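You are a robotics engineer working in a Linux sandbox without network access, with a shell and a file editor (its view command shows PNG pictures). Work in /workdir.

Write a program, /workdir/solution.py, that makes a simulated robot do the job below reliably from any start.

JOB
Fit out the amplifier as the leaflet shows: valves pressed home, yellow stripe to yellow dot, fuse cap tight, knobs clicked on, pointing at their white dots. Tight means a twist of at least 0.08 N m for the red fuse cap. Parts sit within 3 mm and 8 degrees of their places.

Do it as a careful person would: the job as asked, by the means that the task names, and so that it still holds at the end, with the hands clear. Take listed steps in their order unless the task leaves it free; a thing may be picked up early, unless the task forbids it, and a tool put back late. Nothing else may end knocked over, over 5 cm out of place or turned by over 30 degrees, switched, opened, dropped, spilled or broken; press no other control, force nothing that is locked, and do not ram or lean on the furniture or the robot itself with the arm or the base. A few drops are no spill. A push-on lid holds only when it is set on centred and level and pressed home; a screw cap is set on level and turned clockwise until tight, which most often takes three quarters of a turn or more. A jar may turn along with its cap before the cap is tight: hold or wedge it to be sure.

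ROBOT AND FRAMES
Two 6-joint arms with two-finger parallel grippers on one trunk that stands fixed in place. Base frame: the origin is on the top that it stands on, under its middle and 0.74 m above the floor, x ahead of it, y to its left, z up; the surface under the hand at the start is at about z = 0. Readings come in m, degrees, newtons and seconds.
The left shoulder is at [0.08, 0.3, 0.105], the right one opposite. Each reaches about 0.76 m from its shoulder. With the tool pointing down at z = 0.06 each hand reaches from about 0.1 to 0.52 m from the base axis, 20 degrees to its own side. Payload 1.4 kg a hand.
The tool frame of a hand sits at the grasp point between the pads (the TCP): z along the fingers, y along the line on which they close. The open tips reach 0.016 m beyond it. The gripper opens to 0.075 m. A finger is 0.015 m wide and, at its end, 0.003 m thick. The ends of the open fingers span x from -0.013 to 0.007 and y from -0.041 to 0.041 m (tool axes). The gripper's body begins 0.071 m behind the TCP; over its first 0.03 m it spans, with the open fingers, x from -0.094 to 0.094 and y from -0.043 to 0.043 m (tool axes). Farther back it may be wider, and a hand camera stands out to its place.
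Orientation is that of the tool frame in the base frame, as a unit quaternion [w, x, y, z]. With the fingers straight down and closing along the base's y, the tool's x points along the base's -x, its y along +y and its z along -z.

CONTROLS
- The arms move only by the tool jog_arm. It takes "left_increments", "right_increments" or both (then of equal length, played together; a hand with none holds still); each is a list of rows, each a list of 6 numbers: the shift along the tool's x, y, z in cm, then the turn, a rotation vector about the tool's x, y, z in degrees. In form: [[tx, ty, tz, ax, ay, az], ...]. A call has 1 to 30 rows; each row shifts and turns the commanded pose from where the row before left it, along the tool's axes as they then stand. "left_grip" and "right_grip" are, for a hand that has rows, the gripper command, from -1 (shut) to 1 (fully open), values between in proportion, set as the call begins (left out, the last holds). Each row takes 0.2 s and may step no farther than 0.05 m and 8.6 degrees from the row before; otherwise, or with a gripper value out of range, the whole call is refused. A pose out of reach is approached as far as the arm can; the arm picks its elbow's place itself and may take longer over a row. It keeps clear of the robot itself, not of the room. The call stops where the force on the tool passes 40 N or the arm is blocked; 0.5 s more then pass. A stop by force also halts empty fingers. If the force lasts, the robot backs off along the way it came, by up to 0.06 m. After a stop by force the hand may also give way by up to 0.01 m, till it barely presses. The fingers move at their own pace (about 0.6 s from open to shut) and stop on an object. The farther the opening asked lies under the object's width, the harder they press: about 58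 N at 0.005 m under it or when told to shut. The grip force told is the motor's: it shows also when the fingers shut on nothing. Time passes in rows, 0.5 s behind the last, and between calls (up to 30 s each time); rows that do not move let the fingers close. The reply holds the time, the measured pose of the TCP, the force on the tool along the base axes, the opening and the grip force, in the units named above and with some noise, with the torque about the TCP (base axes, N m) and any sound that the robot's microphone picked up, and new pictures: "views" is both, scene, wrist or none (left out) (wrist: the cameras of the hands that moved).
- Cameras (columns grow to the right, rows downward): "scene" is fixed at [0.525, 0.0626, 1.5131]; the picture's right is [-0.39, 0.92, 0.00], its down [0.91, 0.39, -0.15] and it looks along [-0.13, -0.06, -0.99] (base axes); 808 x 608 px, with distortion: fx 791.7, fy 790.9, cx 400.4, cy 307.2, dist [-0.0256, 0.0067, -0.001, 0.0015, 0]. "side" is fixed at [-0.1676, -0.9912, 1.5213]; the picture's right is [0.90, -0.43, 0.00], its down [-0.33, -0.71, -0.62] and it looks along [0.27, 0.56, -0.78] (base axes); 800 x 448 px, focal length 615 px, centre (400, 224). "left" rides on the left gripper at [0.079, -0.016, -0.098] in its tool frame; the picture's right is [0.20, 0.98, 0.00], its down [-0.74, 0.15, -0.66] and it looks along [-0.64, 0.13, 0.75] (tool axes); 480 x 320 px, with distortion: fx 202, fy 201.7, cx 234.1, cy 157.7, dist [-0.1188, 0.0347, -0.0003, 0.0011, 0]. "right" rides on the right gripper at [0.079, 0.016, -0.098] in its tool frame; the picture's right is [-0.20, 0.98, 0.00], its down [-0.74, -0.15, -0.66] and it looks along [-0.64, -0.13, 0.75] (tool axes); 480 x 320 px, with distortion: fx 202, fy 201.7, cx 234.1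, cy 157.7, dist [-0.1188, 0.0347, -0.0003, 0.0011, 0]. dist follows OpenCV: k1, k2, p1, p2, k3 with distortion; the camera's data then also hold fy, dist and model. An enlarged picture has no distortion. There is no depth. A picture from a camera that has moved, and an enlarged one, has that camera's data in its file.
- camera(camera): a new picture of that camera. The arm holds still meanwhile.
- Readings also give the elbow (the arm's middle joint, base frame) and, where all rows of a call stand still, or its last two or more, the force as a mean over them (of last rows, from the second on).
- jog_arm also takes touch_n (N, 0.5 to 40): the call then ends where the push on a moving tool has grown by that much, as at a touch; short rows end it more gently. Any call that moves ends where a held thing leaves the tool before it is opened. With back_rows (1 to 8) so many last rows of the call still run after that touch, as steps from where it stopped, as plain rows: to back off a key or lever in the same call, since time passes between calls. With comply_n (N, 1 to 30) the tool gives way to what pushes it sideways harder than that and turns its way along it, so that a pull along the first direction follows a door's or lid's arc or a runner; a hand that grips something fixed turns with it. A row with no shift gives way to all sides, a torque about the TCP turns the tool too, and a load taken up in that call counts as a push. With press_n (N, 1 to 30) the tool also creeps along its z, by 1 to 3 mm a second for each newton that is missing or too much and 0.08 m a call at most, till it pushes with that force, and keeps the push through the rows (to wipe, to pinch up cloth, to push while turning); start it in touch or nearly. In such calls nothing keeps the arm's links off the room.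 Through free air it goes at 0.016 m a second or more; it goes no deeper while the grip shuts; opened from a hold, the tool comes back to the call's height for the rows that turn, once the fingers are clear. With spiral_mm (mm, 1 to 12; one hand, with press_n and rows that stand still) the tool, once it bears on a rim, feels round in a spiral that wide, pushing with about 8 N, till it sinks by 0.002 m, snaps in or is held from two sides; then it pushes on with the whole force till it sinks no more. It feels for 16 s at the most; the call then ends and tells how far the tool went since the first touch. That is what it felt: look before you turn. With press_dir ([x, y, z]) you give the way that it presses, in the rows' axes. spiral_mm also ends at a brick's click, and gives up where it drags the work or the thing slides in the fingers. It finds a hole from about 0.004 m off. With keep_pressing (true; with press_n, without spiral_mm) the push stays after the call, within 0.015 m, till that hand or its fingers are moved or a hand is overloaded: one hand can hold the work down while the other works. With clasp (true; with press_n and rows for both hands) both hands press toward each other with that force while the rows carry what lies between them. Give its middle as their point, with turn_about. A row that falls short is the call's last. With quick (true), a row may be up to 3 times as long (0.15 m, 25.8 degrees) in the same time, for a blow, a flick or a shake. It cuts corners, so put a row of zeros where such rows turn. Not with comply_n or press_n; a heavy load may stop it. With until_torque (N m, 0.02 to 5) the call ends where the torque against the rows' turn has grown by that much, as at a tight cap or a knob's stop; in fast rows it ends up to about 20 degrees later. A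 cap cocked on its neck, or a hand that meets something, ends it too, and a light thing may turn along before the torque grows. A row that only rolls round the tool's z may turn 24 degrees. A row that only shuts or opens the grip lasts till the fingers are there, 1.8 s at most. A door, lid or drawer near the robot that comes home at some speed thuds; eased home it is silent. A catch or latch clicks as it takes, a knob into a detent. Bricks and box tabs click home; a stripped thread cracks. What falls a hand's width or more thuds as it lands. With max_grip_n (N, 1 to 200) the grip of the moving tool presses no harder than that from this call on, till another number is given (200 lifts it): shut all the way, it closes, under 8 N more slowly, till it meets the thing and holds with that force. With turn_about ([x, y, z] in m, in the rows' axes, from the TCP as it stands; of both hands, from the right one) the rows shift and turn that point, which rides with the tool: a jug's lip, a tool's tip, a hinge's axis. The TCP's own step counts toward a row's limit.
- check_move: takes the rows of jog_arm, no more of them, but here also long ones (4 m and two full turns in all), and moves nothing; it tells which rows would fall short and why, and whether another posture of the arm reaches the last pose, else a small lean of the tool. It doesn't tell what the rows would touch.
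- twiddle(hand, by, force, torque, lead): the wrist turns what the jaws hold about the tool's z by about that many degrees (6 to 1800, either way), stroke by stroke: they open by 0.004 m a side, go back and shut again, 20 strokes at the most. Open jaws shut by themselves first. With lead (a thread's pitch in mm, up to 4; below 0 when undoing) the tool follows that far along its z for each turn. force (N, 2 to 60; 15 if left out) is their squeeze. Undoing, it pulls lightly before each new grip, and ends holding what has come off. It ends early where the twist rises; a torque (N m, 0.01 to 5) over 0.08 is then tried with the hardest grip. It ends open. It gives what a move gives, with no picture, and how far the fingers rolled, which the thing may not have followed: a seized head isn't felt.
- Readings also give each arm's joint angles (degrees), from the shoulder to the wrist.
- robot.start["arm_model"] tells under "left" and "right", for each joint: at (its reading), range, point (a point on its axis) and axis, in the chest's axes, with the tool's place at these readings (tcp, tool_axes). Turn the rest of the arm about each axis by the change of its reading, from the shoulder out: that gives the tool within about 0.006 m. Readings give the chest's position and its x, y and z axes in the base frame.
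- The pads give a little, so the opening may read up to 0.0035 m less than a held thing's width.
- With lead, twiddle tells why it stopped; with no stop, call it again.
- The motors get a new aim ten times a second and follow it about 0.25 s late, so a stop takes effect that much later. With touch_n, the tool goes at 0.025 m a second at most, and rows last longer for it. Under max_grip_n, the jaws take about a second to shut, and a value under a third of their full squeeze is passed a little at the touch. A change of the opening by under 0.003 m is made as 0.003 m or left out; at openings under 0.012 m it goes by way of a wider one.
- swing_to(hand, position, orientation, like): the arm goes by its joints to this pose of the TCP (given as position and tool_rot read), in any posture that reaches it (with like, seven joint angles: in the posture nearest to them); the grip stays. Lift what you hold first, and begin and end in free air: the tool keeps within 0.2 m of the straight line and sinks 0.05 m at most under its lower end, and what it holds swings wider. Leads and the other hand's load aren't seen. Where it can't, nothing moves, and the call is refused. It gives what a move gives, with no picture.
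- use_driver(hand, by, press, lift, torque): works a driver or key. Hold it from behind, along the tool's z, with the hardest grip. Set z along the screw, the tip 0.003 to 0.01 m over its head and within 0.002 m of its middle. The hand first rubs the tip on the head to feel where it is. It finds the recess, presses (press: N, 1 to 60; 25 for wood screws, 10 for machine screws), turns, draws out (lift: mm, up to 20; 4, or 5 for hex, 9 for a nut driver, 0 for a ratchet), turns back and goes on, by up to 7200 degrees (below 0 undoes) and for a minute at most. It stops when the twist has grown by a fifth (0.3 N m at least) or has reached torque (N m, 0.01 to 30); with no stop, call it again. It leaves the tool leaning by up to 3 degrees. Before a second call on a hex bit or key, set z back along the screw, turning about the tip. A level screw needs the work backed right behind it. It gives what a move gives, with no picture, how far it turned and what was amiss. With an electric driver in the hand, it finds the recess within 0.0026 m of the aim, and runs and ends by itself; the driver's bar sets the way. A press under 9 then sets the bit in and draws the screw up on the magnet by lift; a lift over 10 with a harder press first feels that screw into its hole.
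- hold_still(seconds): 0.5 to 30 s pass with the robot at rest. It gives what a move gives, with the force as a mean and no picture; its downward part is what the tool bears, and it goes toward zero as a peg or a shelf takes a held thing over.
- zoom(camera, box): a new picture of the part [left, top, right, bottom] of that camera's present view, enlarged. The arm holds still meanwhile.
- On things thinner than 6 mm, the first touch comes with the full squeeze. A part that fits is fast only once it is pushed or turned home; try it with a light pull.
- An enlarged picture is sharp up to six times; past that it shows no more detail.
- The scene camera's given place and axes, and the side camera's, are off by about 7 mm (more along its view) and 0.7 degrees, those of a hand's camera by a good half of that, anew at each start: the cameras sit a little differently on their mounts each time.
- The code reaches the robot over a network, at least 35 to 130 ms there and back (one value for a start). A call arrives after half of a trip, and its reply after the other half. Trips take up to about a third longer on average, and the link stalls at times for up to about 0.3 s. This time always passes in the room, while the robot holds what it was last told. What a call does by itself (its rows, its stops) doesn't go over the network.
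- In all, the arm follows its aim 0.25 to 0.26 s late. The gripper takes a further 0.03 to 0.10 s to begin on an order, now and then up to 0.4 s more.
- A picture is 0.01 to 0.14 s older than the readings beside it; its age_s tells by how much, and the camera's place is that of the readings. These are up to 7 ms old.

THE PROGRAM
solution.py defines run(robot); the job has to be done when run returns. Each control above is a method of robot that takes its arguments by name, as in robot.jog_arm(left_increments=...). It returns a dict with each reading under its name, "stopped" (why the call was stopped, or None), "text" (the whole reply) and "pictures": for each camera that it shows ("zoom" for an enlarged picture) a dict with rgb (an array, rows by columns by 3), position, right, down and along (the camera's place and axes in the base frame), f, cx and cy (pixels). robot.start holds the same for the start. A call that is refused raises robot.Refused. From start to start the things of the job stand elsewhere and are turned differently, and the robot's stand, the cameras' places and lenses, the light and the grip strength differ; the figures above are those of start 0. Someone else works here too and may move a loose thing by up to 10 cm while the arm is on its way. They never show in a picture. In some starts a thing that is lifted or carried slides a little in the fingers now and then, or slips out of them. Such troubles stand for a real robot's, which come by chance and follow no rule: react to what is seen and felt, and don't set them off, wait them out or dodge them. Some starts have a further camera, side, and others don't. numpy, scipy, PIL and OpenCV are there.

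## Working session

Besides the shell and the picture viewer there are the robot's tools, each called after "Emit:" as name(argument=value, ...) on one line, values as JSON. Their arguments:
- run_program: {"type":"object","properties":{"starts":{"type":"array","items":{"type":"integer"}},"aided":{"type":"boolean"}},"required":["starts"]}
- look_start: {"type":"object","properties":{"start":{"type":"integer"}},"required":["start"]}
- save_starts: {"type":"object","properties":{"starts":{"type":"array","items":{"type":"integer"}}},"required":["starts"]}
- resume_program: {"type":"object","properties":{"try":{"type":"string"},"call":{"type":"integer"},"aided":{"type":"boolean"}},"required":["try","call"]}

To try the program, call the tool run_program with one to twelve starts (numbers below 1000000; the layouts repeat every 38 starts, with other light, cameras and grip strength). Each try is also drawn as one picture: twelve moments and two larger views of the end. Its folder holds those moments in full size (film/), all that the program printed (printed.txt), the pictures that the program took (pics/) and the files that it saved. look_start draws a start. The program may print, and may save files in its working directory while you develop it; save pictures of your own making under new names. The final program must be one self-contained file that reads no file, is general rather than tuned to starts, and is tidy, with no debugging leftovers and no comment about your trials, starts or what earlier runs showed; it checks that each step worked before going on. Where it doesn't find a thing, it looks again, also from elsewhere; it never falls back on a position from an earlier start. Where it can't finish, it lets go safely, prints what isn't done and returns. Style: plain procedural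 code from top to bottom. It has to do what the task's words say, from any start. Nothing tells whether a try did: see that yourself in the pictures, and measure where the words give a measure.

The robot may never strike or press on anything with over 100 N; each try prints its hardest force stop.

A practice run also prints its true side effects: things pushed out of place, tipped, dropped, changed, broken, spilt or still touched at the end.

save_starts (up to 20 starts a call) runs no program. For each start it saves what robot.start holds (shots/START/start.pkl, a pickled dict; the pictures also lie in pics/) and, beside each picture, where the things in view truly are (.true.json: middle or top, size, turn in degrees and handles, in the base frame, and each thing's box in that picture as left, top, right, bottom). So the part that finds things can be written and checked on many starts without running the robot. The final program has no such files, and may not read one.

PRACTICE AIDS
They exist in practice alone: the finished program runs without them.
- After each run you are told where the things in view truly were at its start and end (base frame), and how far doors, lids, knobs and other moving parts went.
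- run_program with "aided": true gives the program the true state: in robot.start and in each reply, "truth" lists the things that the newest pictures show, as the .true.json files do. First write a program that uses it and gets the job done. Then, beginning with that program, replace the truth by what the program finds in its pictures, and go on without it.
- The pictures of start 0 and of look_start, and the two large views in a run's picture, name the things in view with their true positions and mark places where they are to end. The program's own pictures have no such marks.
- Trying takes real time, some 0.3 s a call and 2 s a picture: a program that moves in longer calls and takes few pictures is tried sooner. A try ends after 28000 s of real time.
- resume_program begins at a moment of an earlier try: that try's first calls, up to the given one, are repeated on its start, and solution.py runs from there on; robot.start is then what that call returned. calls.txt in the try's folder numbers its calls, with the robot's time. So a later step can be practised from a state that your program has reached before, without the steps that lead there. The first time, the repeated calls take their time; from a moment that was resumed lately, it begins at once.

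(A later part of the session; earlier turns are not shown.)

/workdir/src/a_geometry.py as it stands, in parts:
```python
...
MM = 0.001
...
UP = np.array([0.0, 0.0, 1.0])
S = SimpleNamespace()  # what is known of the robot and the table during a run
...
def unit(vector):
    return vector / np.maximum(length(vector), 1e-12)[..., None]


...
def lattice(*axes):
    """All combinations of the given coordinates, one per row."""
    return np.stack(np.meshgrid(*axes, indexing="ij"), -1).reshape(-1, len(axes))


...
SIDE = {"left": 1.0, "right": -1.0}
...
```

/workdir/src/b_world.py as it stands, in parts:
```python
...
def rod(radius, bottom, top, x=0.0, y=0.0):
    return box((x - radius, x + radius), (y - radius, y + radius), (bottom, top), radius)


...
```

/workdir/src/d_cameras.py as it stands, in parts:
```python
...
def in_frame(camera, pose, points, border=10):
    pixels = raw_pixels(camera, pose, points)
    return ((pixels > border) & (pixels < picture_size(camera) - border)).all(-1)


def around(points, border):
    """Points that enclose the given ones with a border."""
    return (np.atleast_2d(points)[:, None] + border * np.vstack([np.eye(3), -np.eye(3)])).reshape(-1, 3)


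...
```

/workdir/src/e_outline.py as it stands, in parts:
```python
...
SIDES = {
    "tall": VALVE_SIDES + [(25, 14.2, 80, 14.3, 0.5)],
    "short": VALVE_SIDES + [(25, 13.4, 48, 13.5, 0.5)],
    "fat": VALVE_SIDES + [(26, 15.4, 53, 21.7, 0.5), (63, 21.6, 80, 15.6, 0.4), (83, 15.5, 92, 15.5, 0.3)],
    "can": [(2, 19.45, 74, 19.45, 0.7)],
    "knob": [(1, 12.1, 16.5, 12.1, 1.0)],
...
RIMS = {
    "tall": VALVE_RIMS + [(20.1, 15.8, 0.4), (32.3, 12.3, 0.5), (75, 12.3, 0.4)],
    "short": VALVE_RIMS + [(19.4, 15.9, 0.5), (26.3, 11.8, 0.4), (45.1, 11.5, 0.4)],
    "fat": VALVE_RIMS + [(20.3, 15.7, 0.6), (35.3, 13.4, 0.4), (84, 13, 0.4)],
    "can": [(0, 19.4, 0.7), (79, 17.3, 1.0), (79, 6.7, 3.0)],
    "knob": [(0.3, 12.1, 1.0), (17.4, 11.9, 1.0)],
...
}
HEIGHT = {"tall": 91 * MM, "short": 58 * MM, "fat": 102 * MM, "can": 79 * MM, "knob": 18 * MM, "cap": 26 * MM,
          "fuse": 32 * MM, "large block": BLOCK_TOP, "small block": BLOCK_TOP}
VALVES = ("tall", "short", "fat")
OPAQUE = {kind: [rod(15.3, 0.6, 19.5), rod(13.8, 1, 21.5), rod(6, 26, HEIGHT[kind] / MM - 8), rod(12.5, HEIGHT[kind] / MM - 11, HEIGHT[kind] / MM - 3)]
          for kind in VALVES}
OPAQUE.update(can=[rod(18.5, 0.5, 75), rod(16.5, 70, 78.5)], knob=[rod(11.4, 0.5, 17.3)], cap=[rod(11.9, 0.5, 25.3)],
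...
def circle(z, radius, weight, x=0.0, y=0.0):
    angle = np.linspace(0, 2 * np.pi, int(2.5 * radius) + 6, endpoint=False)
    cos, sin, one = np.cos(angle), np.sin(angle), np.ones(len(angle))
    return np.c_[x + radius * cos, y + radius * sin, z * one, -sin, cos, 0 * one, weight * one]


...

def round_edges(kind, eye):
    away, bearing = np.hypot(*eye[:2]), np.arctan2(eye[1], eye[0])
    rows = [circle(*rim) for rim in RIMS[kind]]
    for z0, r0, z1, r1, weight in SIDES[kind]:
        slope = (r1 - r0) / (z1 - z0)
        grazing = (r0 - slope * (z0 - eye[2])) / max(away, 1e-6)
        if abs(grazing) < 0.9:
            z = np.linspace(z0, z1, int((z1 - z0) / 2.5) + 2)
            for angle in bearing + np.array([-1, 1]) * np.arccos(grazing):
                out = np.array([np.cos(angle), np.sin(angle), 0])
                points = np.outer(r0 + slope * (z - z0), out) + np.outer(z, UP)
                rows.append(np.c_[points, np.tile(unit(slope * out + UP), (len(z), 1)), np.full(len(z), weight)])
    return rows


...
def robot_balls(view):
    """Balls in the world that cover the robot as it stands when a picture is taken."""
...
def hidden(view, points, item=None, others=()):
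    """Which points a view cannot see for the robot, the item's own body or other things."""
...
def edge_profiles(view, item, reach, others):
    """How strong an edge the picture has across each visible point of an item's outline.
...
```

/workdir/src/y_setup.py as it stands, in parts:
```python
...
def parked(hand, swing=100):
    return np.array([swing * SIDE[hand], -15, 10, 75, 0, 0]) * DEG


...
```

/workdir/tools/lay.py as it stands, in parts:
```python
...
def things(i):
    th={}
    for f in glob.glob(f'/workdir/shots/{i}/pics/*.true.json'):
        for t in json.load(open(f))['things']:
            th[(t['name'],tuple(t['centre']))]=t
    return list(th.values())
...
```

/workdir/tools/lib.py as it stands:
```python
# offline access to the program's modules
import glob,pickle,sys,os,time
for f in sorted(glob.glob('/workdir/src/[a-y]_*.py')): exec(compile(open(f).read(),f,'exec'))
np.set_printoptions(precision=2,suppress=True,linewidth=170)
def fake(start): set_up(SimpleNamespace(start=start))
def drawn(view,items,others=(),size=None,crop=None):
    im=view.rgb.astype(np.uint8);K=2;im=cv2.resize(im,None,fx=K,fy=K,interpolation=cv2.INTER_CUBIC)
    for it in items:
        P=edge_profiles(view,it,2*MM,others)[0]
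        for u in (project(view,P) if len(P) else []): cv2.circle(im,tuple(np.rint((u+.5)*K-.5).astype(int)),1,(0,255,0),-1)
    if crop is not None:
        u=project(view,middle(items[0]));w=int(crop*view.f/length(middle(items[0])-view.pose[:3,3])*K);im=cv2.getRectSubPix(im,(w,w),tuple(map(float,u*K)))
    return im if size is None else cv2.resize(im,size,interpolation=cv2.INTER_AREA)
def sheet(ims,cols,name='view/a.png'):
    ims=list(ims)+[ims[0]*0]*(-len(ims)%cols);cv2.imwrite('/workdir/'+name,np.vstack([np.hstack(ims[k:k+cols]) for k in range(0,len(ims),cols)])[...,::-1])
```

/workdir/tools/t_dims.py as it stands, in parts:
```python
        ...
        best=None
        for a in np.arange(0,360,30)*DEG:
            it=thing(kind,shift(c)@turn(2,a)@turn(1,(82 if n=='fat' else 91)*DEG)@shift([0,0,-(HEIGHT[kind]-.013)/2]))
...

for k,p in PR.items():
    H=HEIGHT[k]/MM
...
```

View /workdir/view/a.png

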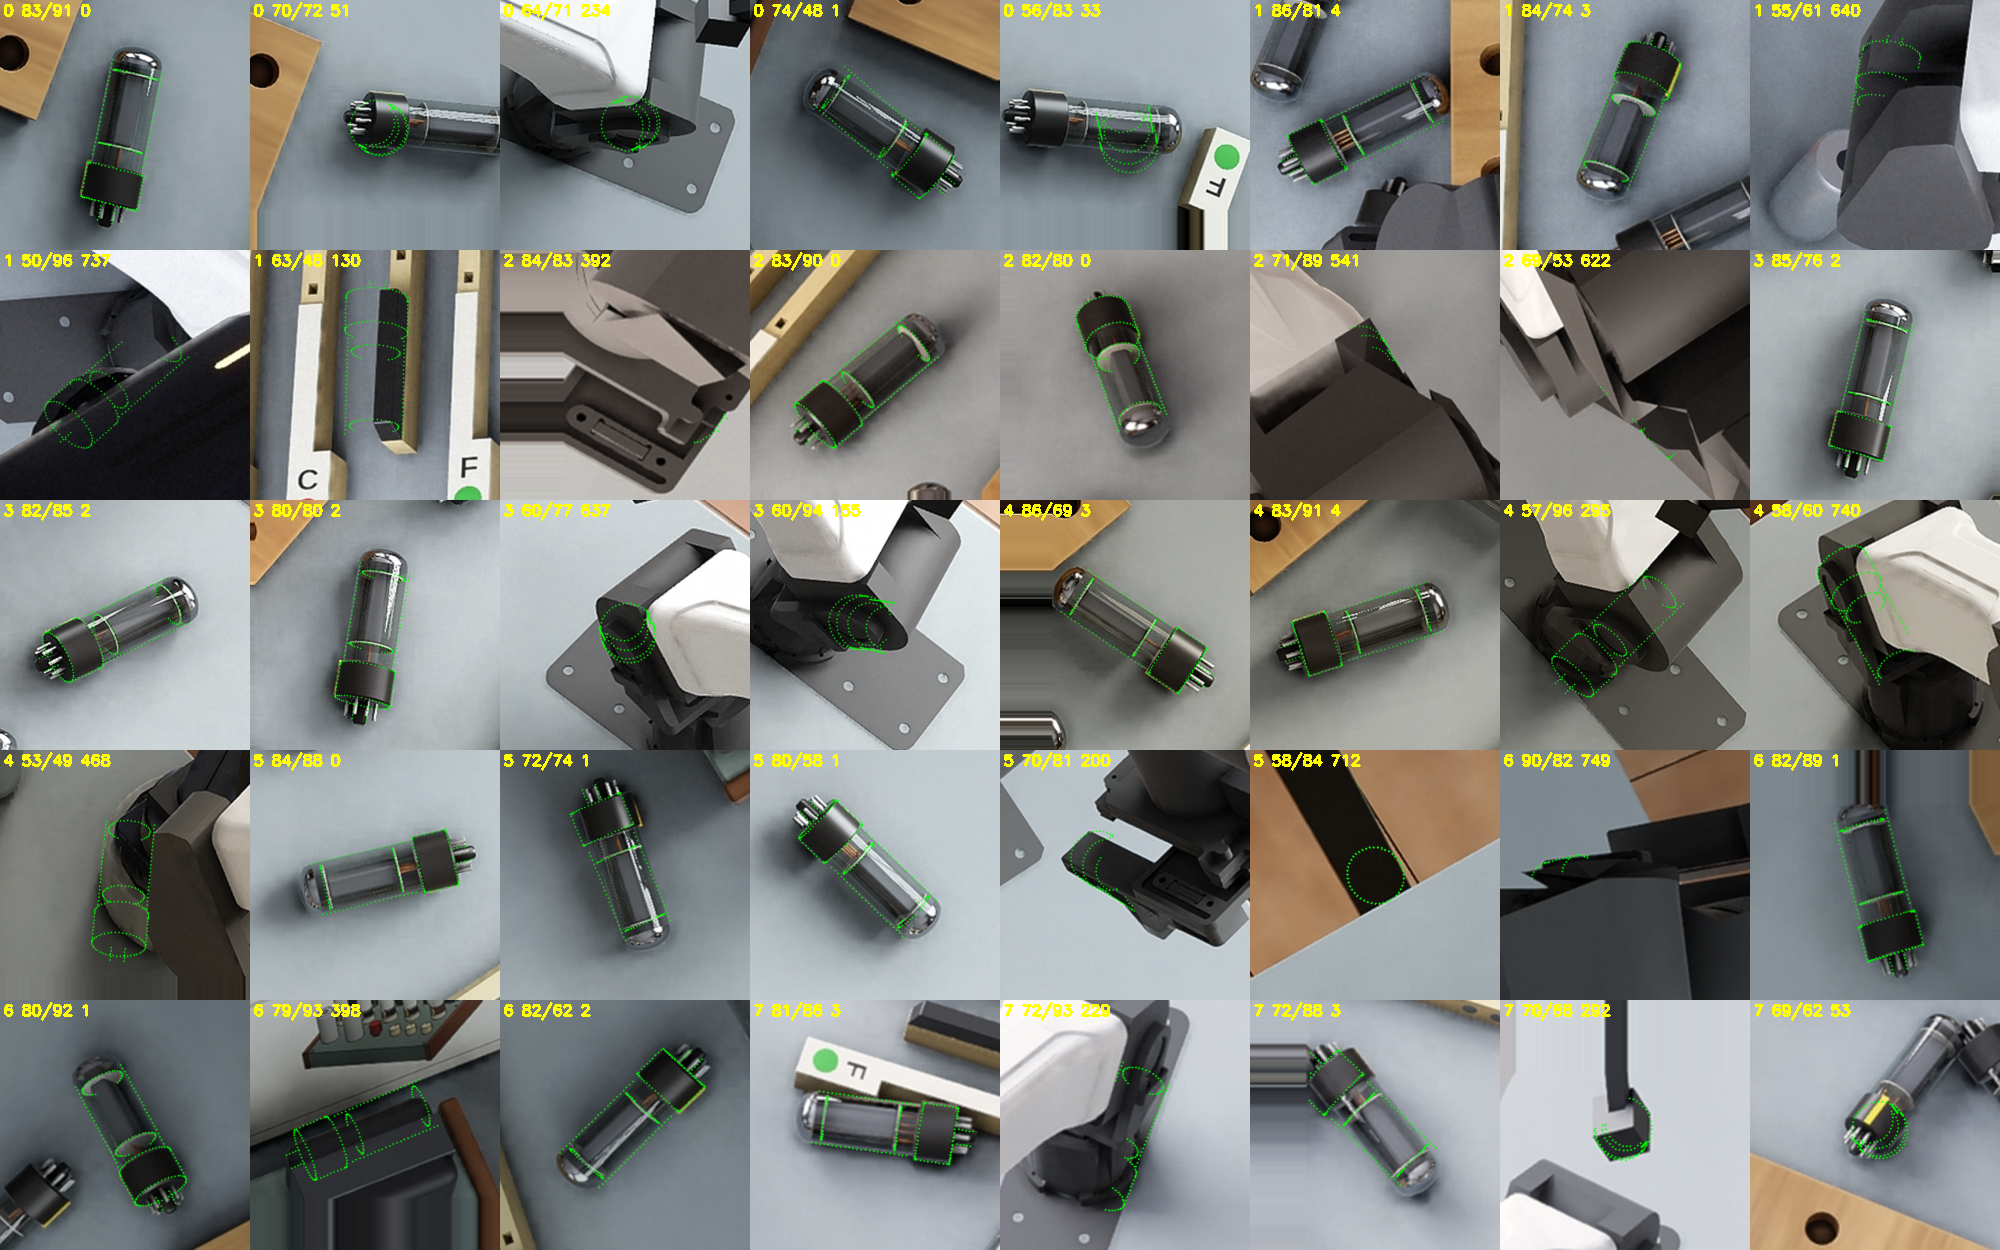

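```bash
cd /workdir && export OMP_NUM_THREADS=1 OPENBLAS_NUM_THREADS=1 && python3 - <<'E'
import re
s=open('src/e_outline.py').read()
s=s.replace('''HEIGHT = {"tall"''','''DOMES = {"tall": (79, 13.3, 10.5, 0.8), "short": (48, 12.6, 9, 0.8), "fat": (91, 14.3, 10, 0.8)}
HEIGHT = {"tall"''',1)
s=s.replace('''def round_edges(kind, eye):
    away, bearing = np.hypot(*eye[:2]), np.arctan2(eye[1], eye[0])
    rows = [circle(*rim) for rim in RIMS[kind]]
''','''def dome_edge(eye, z, radius, rise, weight):
    stretch = np.array([radius, radius, rise])
    toward = unit((eye - z * UP) / stretch)
    level = unit(np.cross(toward, [1e-6, 0, 1]))
    axes = np.array([level, np.cross(toward, level), toward])
    rows = circle(0, radius, weight)
    points, tangents = rows[:, :3] / radius @ axes * stretch, unit(rows[:, 3:6] @ axes * stretch)
    return np.c_[points + z * UP, tangents, rows[:, 6]][points[:, 2] > -1]


def round_edges(kind, eye):
    away, bearing = np.hypot(*eye[:2]), np.arctan2(eye[1], eye[0])
    rows = [circle(*rim) for rim in RIMS[kind]] + ([dome_edge(eye, *DOMES[kind])] if kind in DOMES else [])
''')
s=s.replace('''OPAQUE = {kind: [rod(15.3, 0.6, 19.5), rod(13.8, 1, 21.5), rod(6, 26, HEIGHT[kind] / MM - 8), rod(12.5, HEIGHT[kind] / MM - 11, HEIGHT[kind] / MM - 3)]
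          for kind in VALVES}''','''OPAQUE = {kind: [rod(15.3, 0.6, 19.5), rod(13.8, 1, 21.5), rod(6, 26, z), rod(radius - 1.5, z, z + 4)]
          for kind, (z, radius, _, _) in DOMES.items()}''')
open('src/e_outline.py','w').write(s)
E
cat > tools/t_dome.py <<'E'
exec(open('/workdir/tools/t_dims.py').read().split('for k,p in PR.items')[0])
ims=[]
for kind in VALVES:
    d0=DOMES[kind];s0,r0=SIDES[kind],RIMS[kind];SIDES[kind],RIMS[kind]=[],[];R=[]
    for z,r,c in lattice(d0[0]+np.arange(-4,4.1,1),d0[1]+np.arange(-1.2,1.9,.4),d0[2]+np.arange(-4,4.1,1)):
        if abs(z+c-d0[0]-d0[2])>3:continue
        DOMES[kind]=(z,r,c,1);R.append((np.concatenate([edge_profiles(v,it,2*MM,())[3][:,24] for v,it in PR[kind][::2]]).mean(),z,r,c))
    R.sort(reverse=True);print(kind,np.array(R[:3]).ravel());DOMES[kind]=(*R[0][1:],1);SIDES[kind],RIMS[kind]=s0,r0
    ims+=[drawn(v,[it],(),(400,400),.13) for v,it in PR[kind][:: max(1,len(PR[kind])//4)][:4]]
sheet(ims,4)
E
time python3 tools/t_dome.py
```

```text
tall [348.84 202.12  18.98] [-0.01  0.    1.  ] 0.7 0.78 0.19s
short [278.73 205.17  19.12] [ 0.01 -0.01  1.  ] 0.9 0.77 0.14s
can [ 349.36 -241.24    0.31] [-0.   -0.01  1.  ] 0.7 0.71 0.10s
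cap [ 355.7  -325.      0.53] [-0.03  0.01  1.  ] 1.6 0.8 0.06s
knob [ 228.39 -238.67   -0.59] [-0.01  0.01  1.  ] 1.0 0.61 0.06s
fuse [ 418.61 -330.96    4.2 ] [-0.    0.01  1.  ] 0.7 0.53 0.06s
fat [593.79 175.29  16.45] [-0.09  0.98  0.17] 80.2 0.6 2.62s
lying [384.7  382.33  17.3 ] [-0.89 -0.45 -0.02] 91.4 0.8 2.30s
tall [ 0.73 83.   13.7   6.5   0.73 82.   14.1   7.5   0.73 83.   13.3   6.5 ]
short [ 0.78 50.   13.    7.    0.77 49.   13.    8.    0.77 50.   13.4   7.  ]
fat [ 0.62 90.   13.1  12.    0.61 88.   13.9  14.    0.61 93.   13.9   8.  ]
real	0m9.966s
user	0m9.727s
sys	0m0.284s
```

View /workdir/view/a.png

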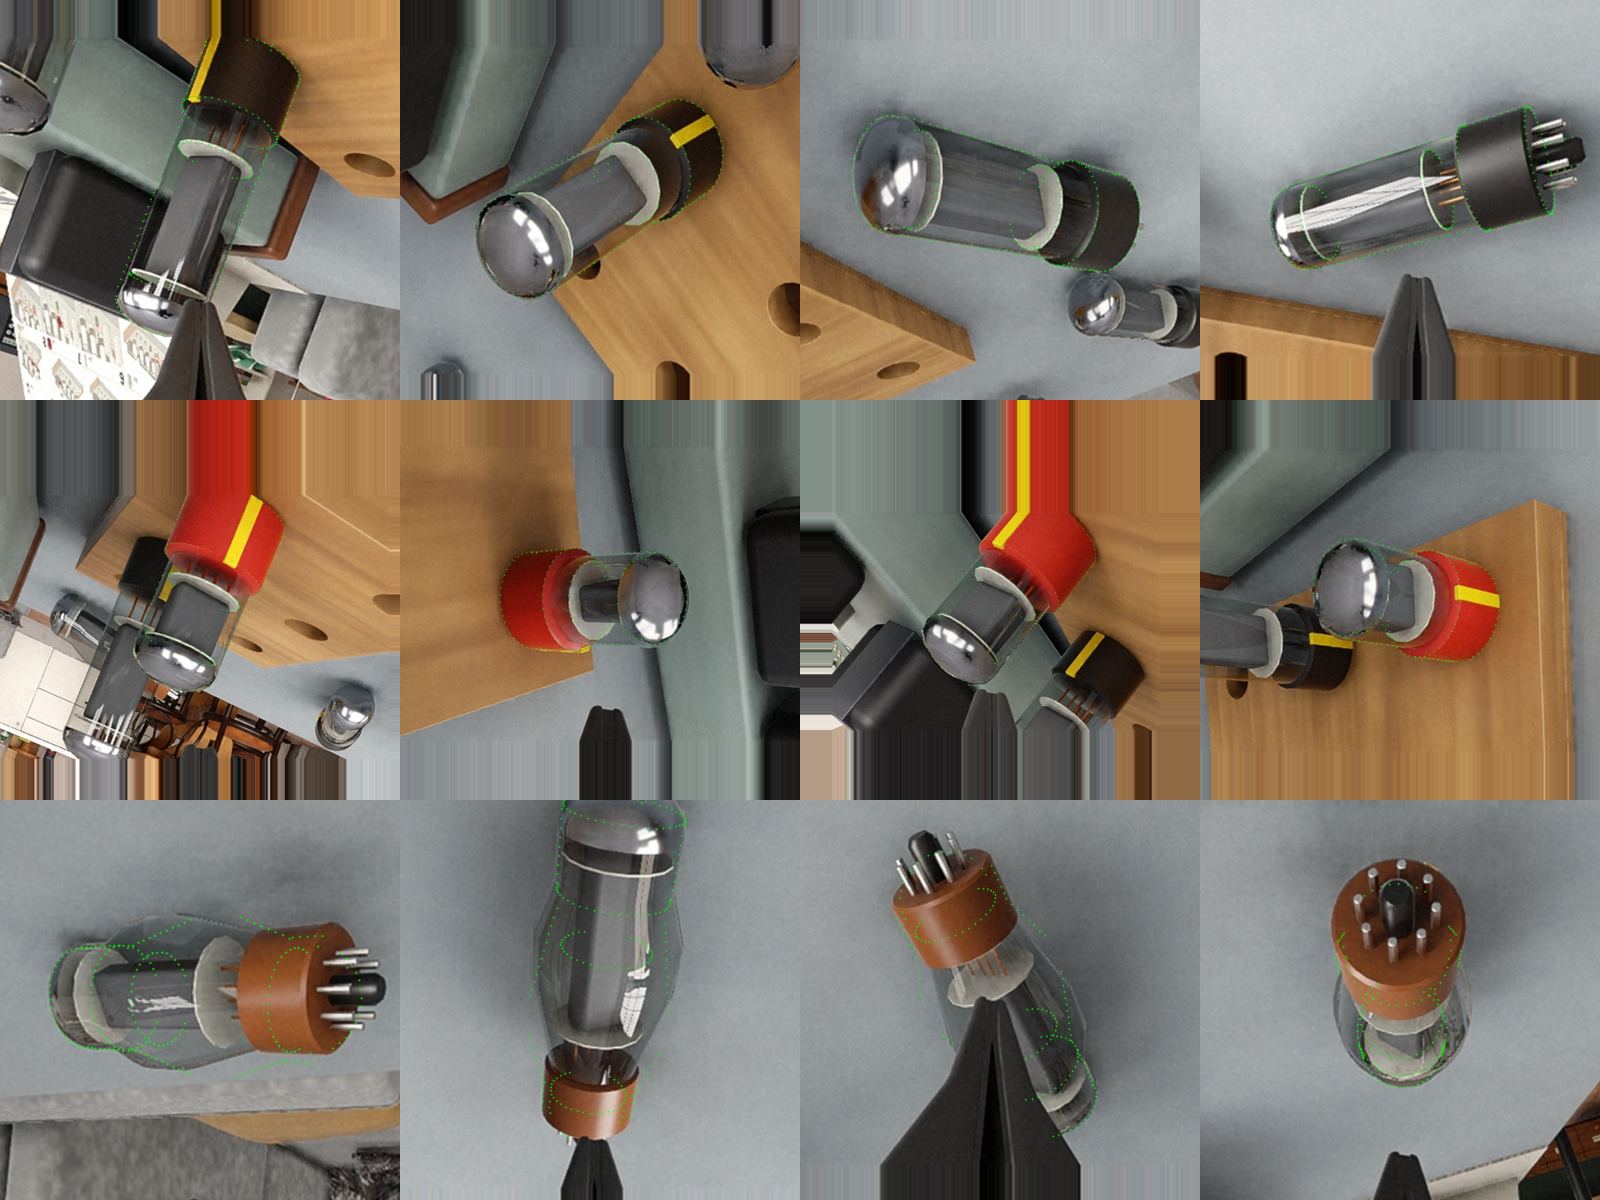

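```bash
cd /workdir && export OMP_NUM_THREADS=1 OPENBLAS_NUM_THREADS=1 && sed -i 's/np.arange(0,360,30)\*DEG/np.arange(0,360,8)*DEG/' tools/t_dims.py && sed -i 's/DOMES = {.*/DOMES = {"tall": (82.5, 13.7, 7, 0.8), "short": (50, 13, 7, 0.8), "fat": (93, 14.5, 7.5, 0.8)}/' src/e_outline.py && time python3 tools/t_dome.py && python3 tools/t_dims.py | grep -E '^ +fat'
```

```text
tall [348.8  202.15  19.08] [-0.01 -0.    1.  ] 0.7 0.79 0.18s
short [278.79 205.1   18.99] [ 0.   -0.01  1.  ] 0.5 0.78 0.14s
can [ 349.36 -241.24    0.31] [-0.   -0.01  1.  ] 0.7 0.71 0.10s
cap [ 355.7  -325.      0.53] [-0.03  0.01  1.  ] 1.6 0.8 0.06s
knob [ 228.39 -238.67   -0.59] [-0.01  0.01  1.  ] 1.0 0.61 0.06s
fuse [ 418.61 -330.96    4.2 ] [-0.    0.01  1.  ] 0.7 0.53 0.05s
fat [586.64 268.98  29.31] [ 0.07 -0.99 -0.12] 96.7 0.76 8.77s
lying [384.73 382.34  17.34] [-0.89 -0.45 -0.03] 91.5 0.8 7.97s
tall [ 0.74 82.5  14.1   5.    0.74 83.5  13.3   5.    0.74 83.5  13.7   4.  ]
short [ 0.82 50.   13.    7.    0.81 50.   13.4   7.    0.81 49.   13.4   8.  ]
fat [ 0.7  95.   13.3   6.5   0.69 91.   14.9  10.5   0.69 95.   13.3   5.5 ]
   fat (1.5, 15.7, 19, 15.75) -> [ 1.5  15.56 19.   15.65] n 167 mad 0.20 str 0.78
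   fat (-10, 4, -2, 4) -> [-10.     4.06  -2.     4.06] n 125 mad 0.42 str 0.76
   fat (26, 15.4, 53, 21.7) -> [26.   15.36 53.   21.71] n 183 mad 0.33 str 0.72
   fat (63, 21.6, 80, 15.6) -> [63.   21.45 80.   15.58] n 135 mad 0.41 str 0.73
   fat (83, 15.5, 92, 15.5) -> [83.   15.06 92.   15.43] n 130 mad 0.45 str 0.74
   fat (92.0, 13.3, 97.0, 12.5) -> [92.   14.05 97.   12.54] n 113 mad 0.38 str 0.73
   fat (0.3, 15.65) -> [ 0.28 15.56] n 248 mad 0.27 str 0.78
   fat (20.3, 15.7) -> [20.28 15.74] n 207 mad 0.23 str 0.78
   fat (35.3, 13.4) -> [35.3  13.62] n 204 mad 0.63 str 0.73
   fat (84, 13) -> [84.04 13.31] n 209 mad 0.50 str 0.75
   fat (20, 15.9) -> [20.25 15.74] n 208 mad 0.21 str 0.78
   fat (22, 14.5) -> [21.44 14.66] n 180 mad 0.45 str 0.77
   fat (91.0, 13.5) -> [90.53 14.1 ] n 204 mad 0.57 str 0.69
   fat (100.0, 9) -> [99.75  9.34] n 117 mad 0.40 str 0.70
real	0m21.566s
user	0m21.012s
sys	0m0.834s
```

View /workdir/view/a.png

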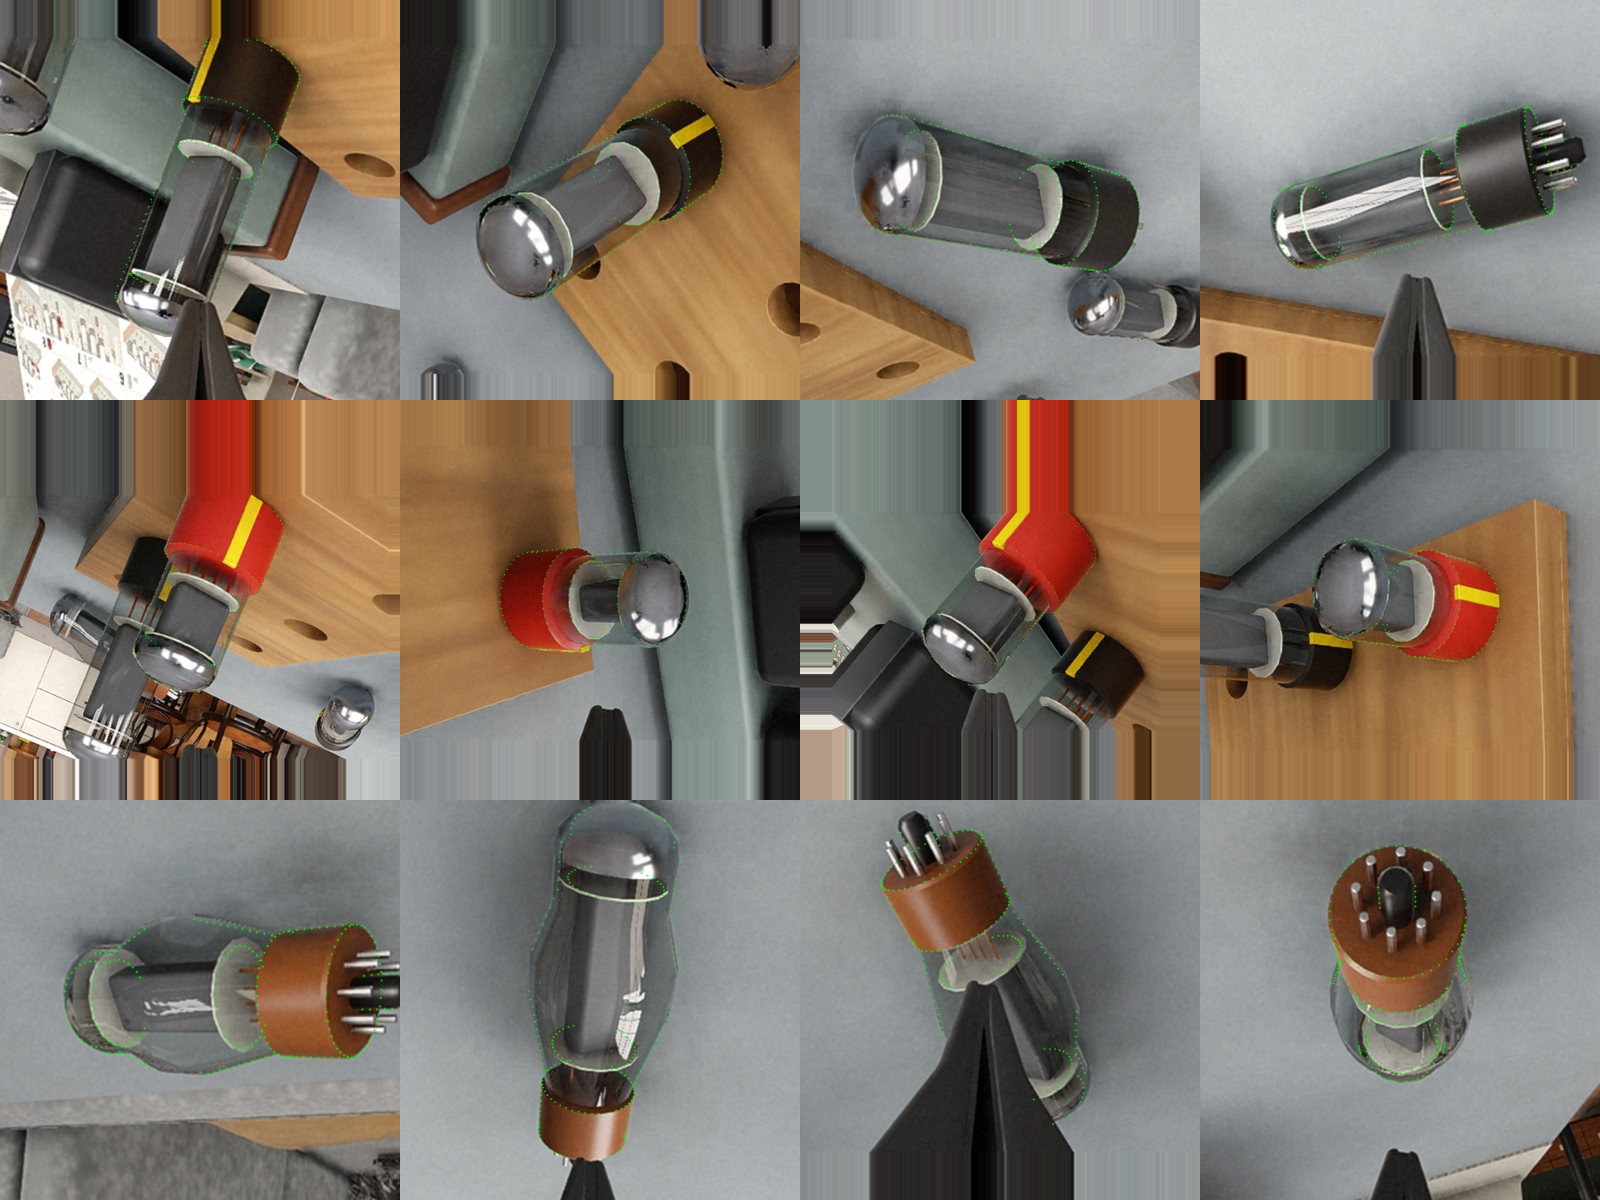

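```bash
cd /workdir && export OMP_NUM_THREADS=1 OPENBLAS_NUM_THREADS=1 && sed -i 's/DOMES = {.*/DOMES = {"tall": (82.5, 13.7, 6.3, 0.8), "short": (50, 13.1, 7, 0.8), "fat": (93, 14, 8, 0.8)}/' src/e_outline.py && cat tools/t_chassis.py tools/dry.py tools/build.sh && cat > tools/t_park.py <<'E'
exec(open('/workdir/tools/lib.py').read());sys.path.insert(0,'tools');from lay import things
for i in range(38):
    st=pickle.load(open(f'shots/{i}/start.pkl','rb'));fake(st);out=[]
    P=np.array([t['centre'] for t in things(i) if not any(k in t['name'] for k in('chassis','block'))])
    for sw in (60,100,125):
        for h in SIDE:S.arm[h].joints=parked(h,sw)
        v=SimpleNamespace(camera='scene',pose=S.scene_pose);v.robot=robot_balls(v)
        out.append(int(hidden(v,around(P,.02)).reshape(-1,6).any(1).sum()))
    print(i,S.scene_pose[:3,3],out,len(P),int((~in_frame('scene',S.scene_pose,P,15)).sum()),end=' | ' if i%2==0 else '\n')
E
python3 tools/t_park.py
```

```text
exec(open('/workdir/tools/lib.py').read())
for i in range(13):
    D=pickle.load(open(f'data/survey{i}.pkl','rb'));fake(D['start']);t0=time.time()
    T=[t for t in D['start']['truth'] if 'chassis' in t['name']][0]
    v=as_view('scene',D['scene'][0]['pictures']['zoom'])
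    c,f=socket_pattern(v,shift([.4,0,0]),.4,np.arange(0,360,2)*DEG);t1=time.time()
    L=find_leaflet(v);t2=time.time()
    z=[as_view('scene',r['pictures']['zoom']) for r in D['scene'][1:]]
    w=min(z,key=lambda w:length(project(w,c[:3,3])-[404,304]));c2=chassis_from(w,c,.03)
    print(i,len(f),(c[:2,3]-T['centre'][:2])*1000,round(wrap(heading(c)-T['yaw']*DEG)/DEG,1),None if c2 is None else ((c2[:2,3]-T['centre'][:2])*1000,round(wrap(heading(c2)-T['yaw']*DEG)/DEG,1)),L[:2,3],round(heading(L)/DEG),'%.1f %.1f %.1f'%(t1-t0,t2-t1,time.time()-t2))
for h in SIDE: print(tool_at(h,parked(h))[:3,3])
# dry run of a dev script on the kinematic mock:  dry.py script checkpoint layout
import sys
exec(open('/workdir/tools/lib.py').read());exec(open('/workdir/tools/mock.py').read())
os.makedirs('/tmp/dry',exist_ok=True);os.chdir('/tmp/dry')
exec(open('/workdir/dev/harness.py').read());exec(compile(open(f'/workdir/dev/{sys.argv[1]}.py').read(),sys.argv[1],'exec'))
ck=pickle.load(open('/workdir/'+sys.argv[2],'rb'));m=Mock(ck['reply']);t0=time.time()
S0=fit_outline;fit_outline=lambda it,*a:(it.pose,1.)
run(m);print('robot time',round(m.t),'calls',m.n,'cpu',round(time.time()-t0));print(open('log.txt').read()[-1500:])
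#!/bin/sh
# build.sh [dev script]: concatenate the modules (plus harness and a dev main) into solution.py
cd /workdir
cat src/[a-y]_*.py > solution.py
[ -n "$1" ] && cat dev/harness.py dev/$1.py >> solution.py
python3 -m py_compile solution.py && wc -l solution.py
0 [0.53 0.06 1.51] [0, 0, 0] 14 0 | 1 [-0.17  0.25  1.12] [4, 2, 1] 14 0
2 [-0.02 -0.25  1.08] [2, 2, 2] 14 0 | 3 [0.68 0.27 1.42] [0, 0, 0] 14 0
4 [0.6  0.47 1.42] [0, 0, 0] 14 0 | 5 [0.47 0.4  1.47] [1, 0, 0] 14 0
6 [0.15 0.04 1.1 ] [0, 0, 0] 14 0 | 7 [ 0.38 -0.42  1.52] [1, 0, 0] 15 0
8 [ 0.07 -0.09  1.12] [0, 0, 0] 14 0 | 9 [0.46 0.52 1.41] [0, 0, 0] 14 0
10 [0.57 0.02 1.15] [0, 0, 0] 14 0 | 11 [0.54 0.2  1.13] [0, 0, 0] 14 0
12 [0.36 0.23 1.48] [0, 0, 0] 14 0 | 13 [-0.01 -0.33  1.21] [3, 4, 1] 15 0
14 [ 0.78 -0.78  1.2 ] [0, 0, 0] 14 0 | 15 [0.11 0.41 1.45] [1, 0, 0] 14 0
16 [-0.14 -0.06  1.41] [0, 1, 1] 14 0 | 17 [ 0.08 -0.05  1.15] [0, 0, 1] 14 0
18 [ 0.07 -0.18  1.09] [0, 0, 0] 14 0 | 19 [0.46 0.47 1.08] [0, 0, 0] 14 0
20 [ 0.02 -0.08  1.12] [0, 1, 1] 14 0 | 21 [0.02 0.12 1.09] [1, 0, 0] 14 0
22 [ 0.14 -0.09  1.49] [0, 0, 0] 14 0 | 23 [ 0.18 -0.26  1.18] [0, 0, 0] 15 0
24 [0.04 0.17 1.13] [0, 0, 0] 14 0 | 25 [0.38 0.4  1.48] [0, 0, 0] 14 0
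26 [0.08 0.12 1.08] [0, 0, 0] 14 0 | 27 [0.42 0.39 1.1 ] [1, 0, 0] 14 0
28 [0.09 0.13 1.14] [0, 0, 0] 14 0 | 29 [ 0.06 -0.12  1.06] [0, 0, 0] 14 0
30 [ 0.31 -0.14  1.1 ] [0, 0, 0] 14 0 | 31 [-0.09  0.01  0.63] [0, 0, 0] 14 0
32 [0.36 0.22 1.14] [0, 0, 0] 14 0 | 33 [0.57 0.27 1.45] [0, 0, 0] 14 0
34 [ 0.11 -0.26  1.09] [0, 0, 0] 14 0 | 35 [ 0.02 -0.4   1.13] [4, 2, 0] 15 0
36 [ 0.64 -0.02  1.11] [0, 0, 0] 14 0 | 37 [-0.11  0.18  1.47] [0, 0, 0] 14 0
```

```bash
cd /workdir && python3 - <<'E'
import sys,cv2,numpy as np,collections
sys.path.insert(0,'tools');from lay import things
c=collections.Counter()
for i in range(38):
    for t in things(i):c[t['name']]+=1
print(c)
for i in (7,13,23,35):print(i,[(t['name'],t['centre'],t['size']) for t in things(i) if not any(k in t['name'] for k in('valve','block','chassis','knob','can','fuse'))])
ims=[cv2.resize(cv2.imread(f'shots/{i}/pics/000_scene.png'),(606,456)) for i in (31,14,13,35,16,23)]
cv2.imwrite('view/a.png',np.vstack([np.hstack(ims[:3]),np.hstack(ims[3:])]))
E
```

```text
Counter({'tall valve': 152, 'cream knob': 114, 'screening can': 76, 'short valve': 76, 'amplifier chassis': 38, 'fat valve': 38, 'red fuse cap': 38, 'cartridge fuse': 37, 'large valve block': 19, 'small valve block': 15, 'black key': 3, 'white f key': 2})
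7 [('white f key', [0.39, 0.316, 0.011], [0.022, 0.27, 0.022])]
13 [('black key', [0.416, 0.293, 0.017], [0.012, 0.219, 0.034])]
23 [('white f key', [0.39, 0.316, 0.011], [0.022, 0.27, 0.022]), ('black key', [0.416, 0.359, 0.017], [0.012, 0.219, 0.034])]
35 [('black key', [0.366, 0.309, 0.017], [0.012, 0.219, 0.034])]
```

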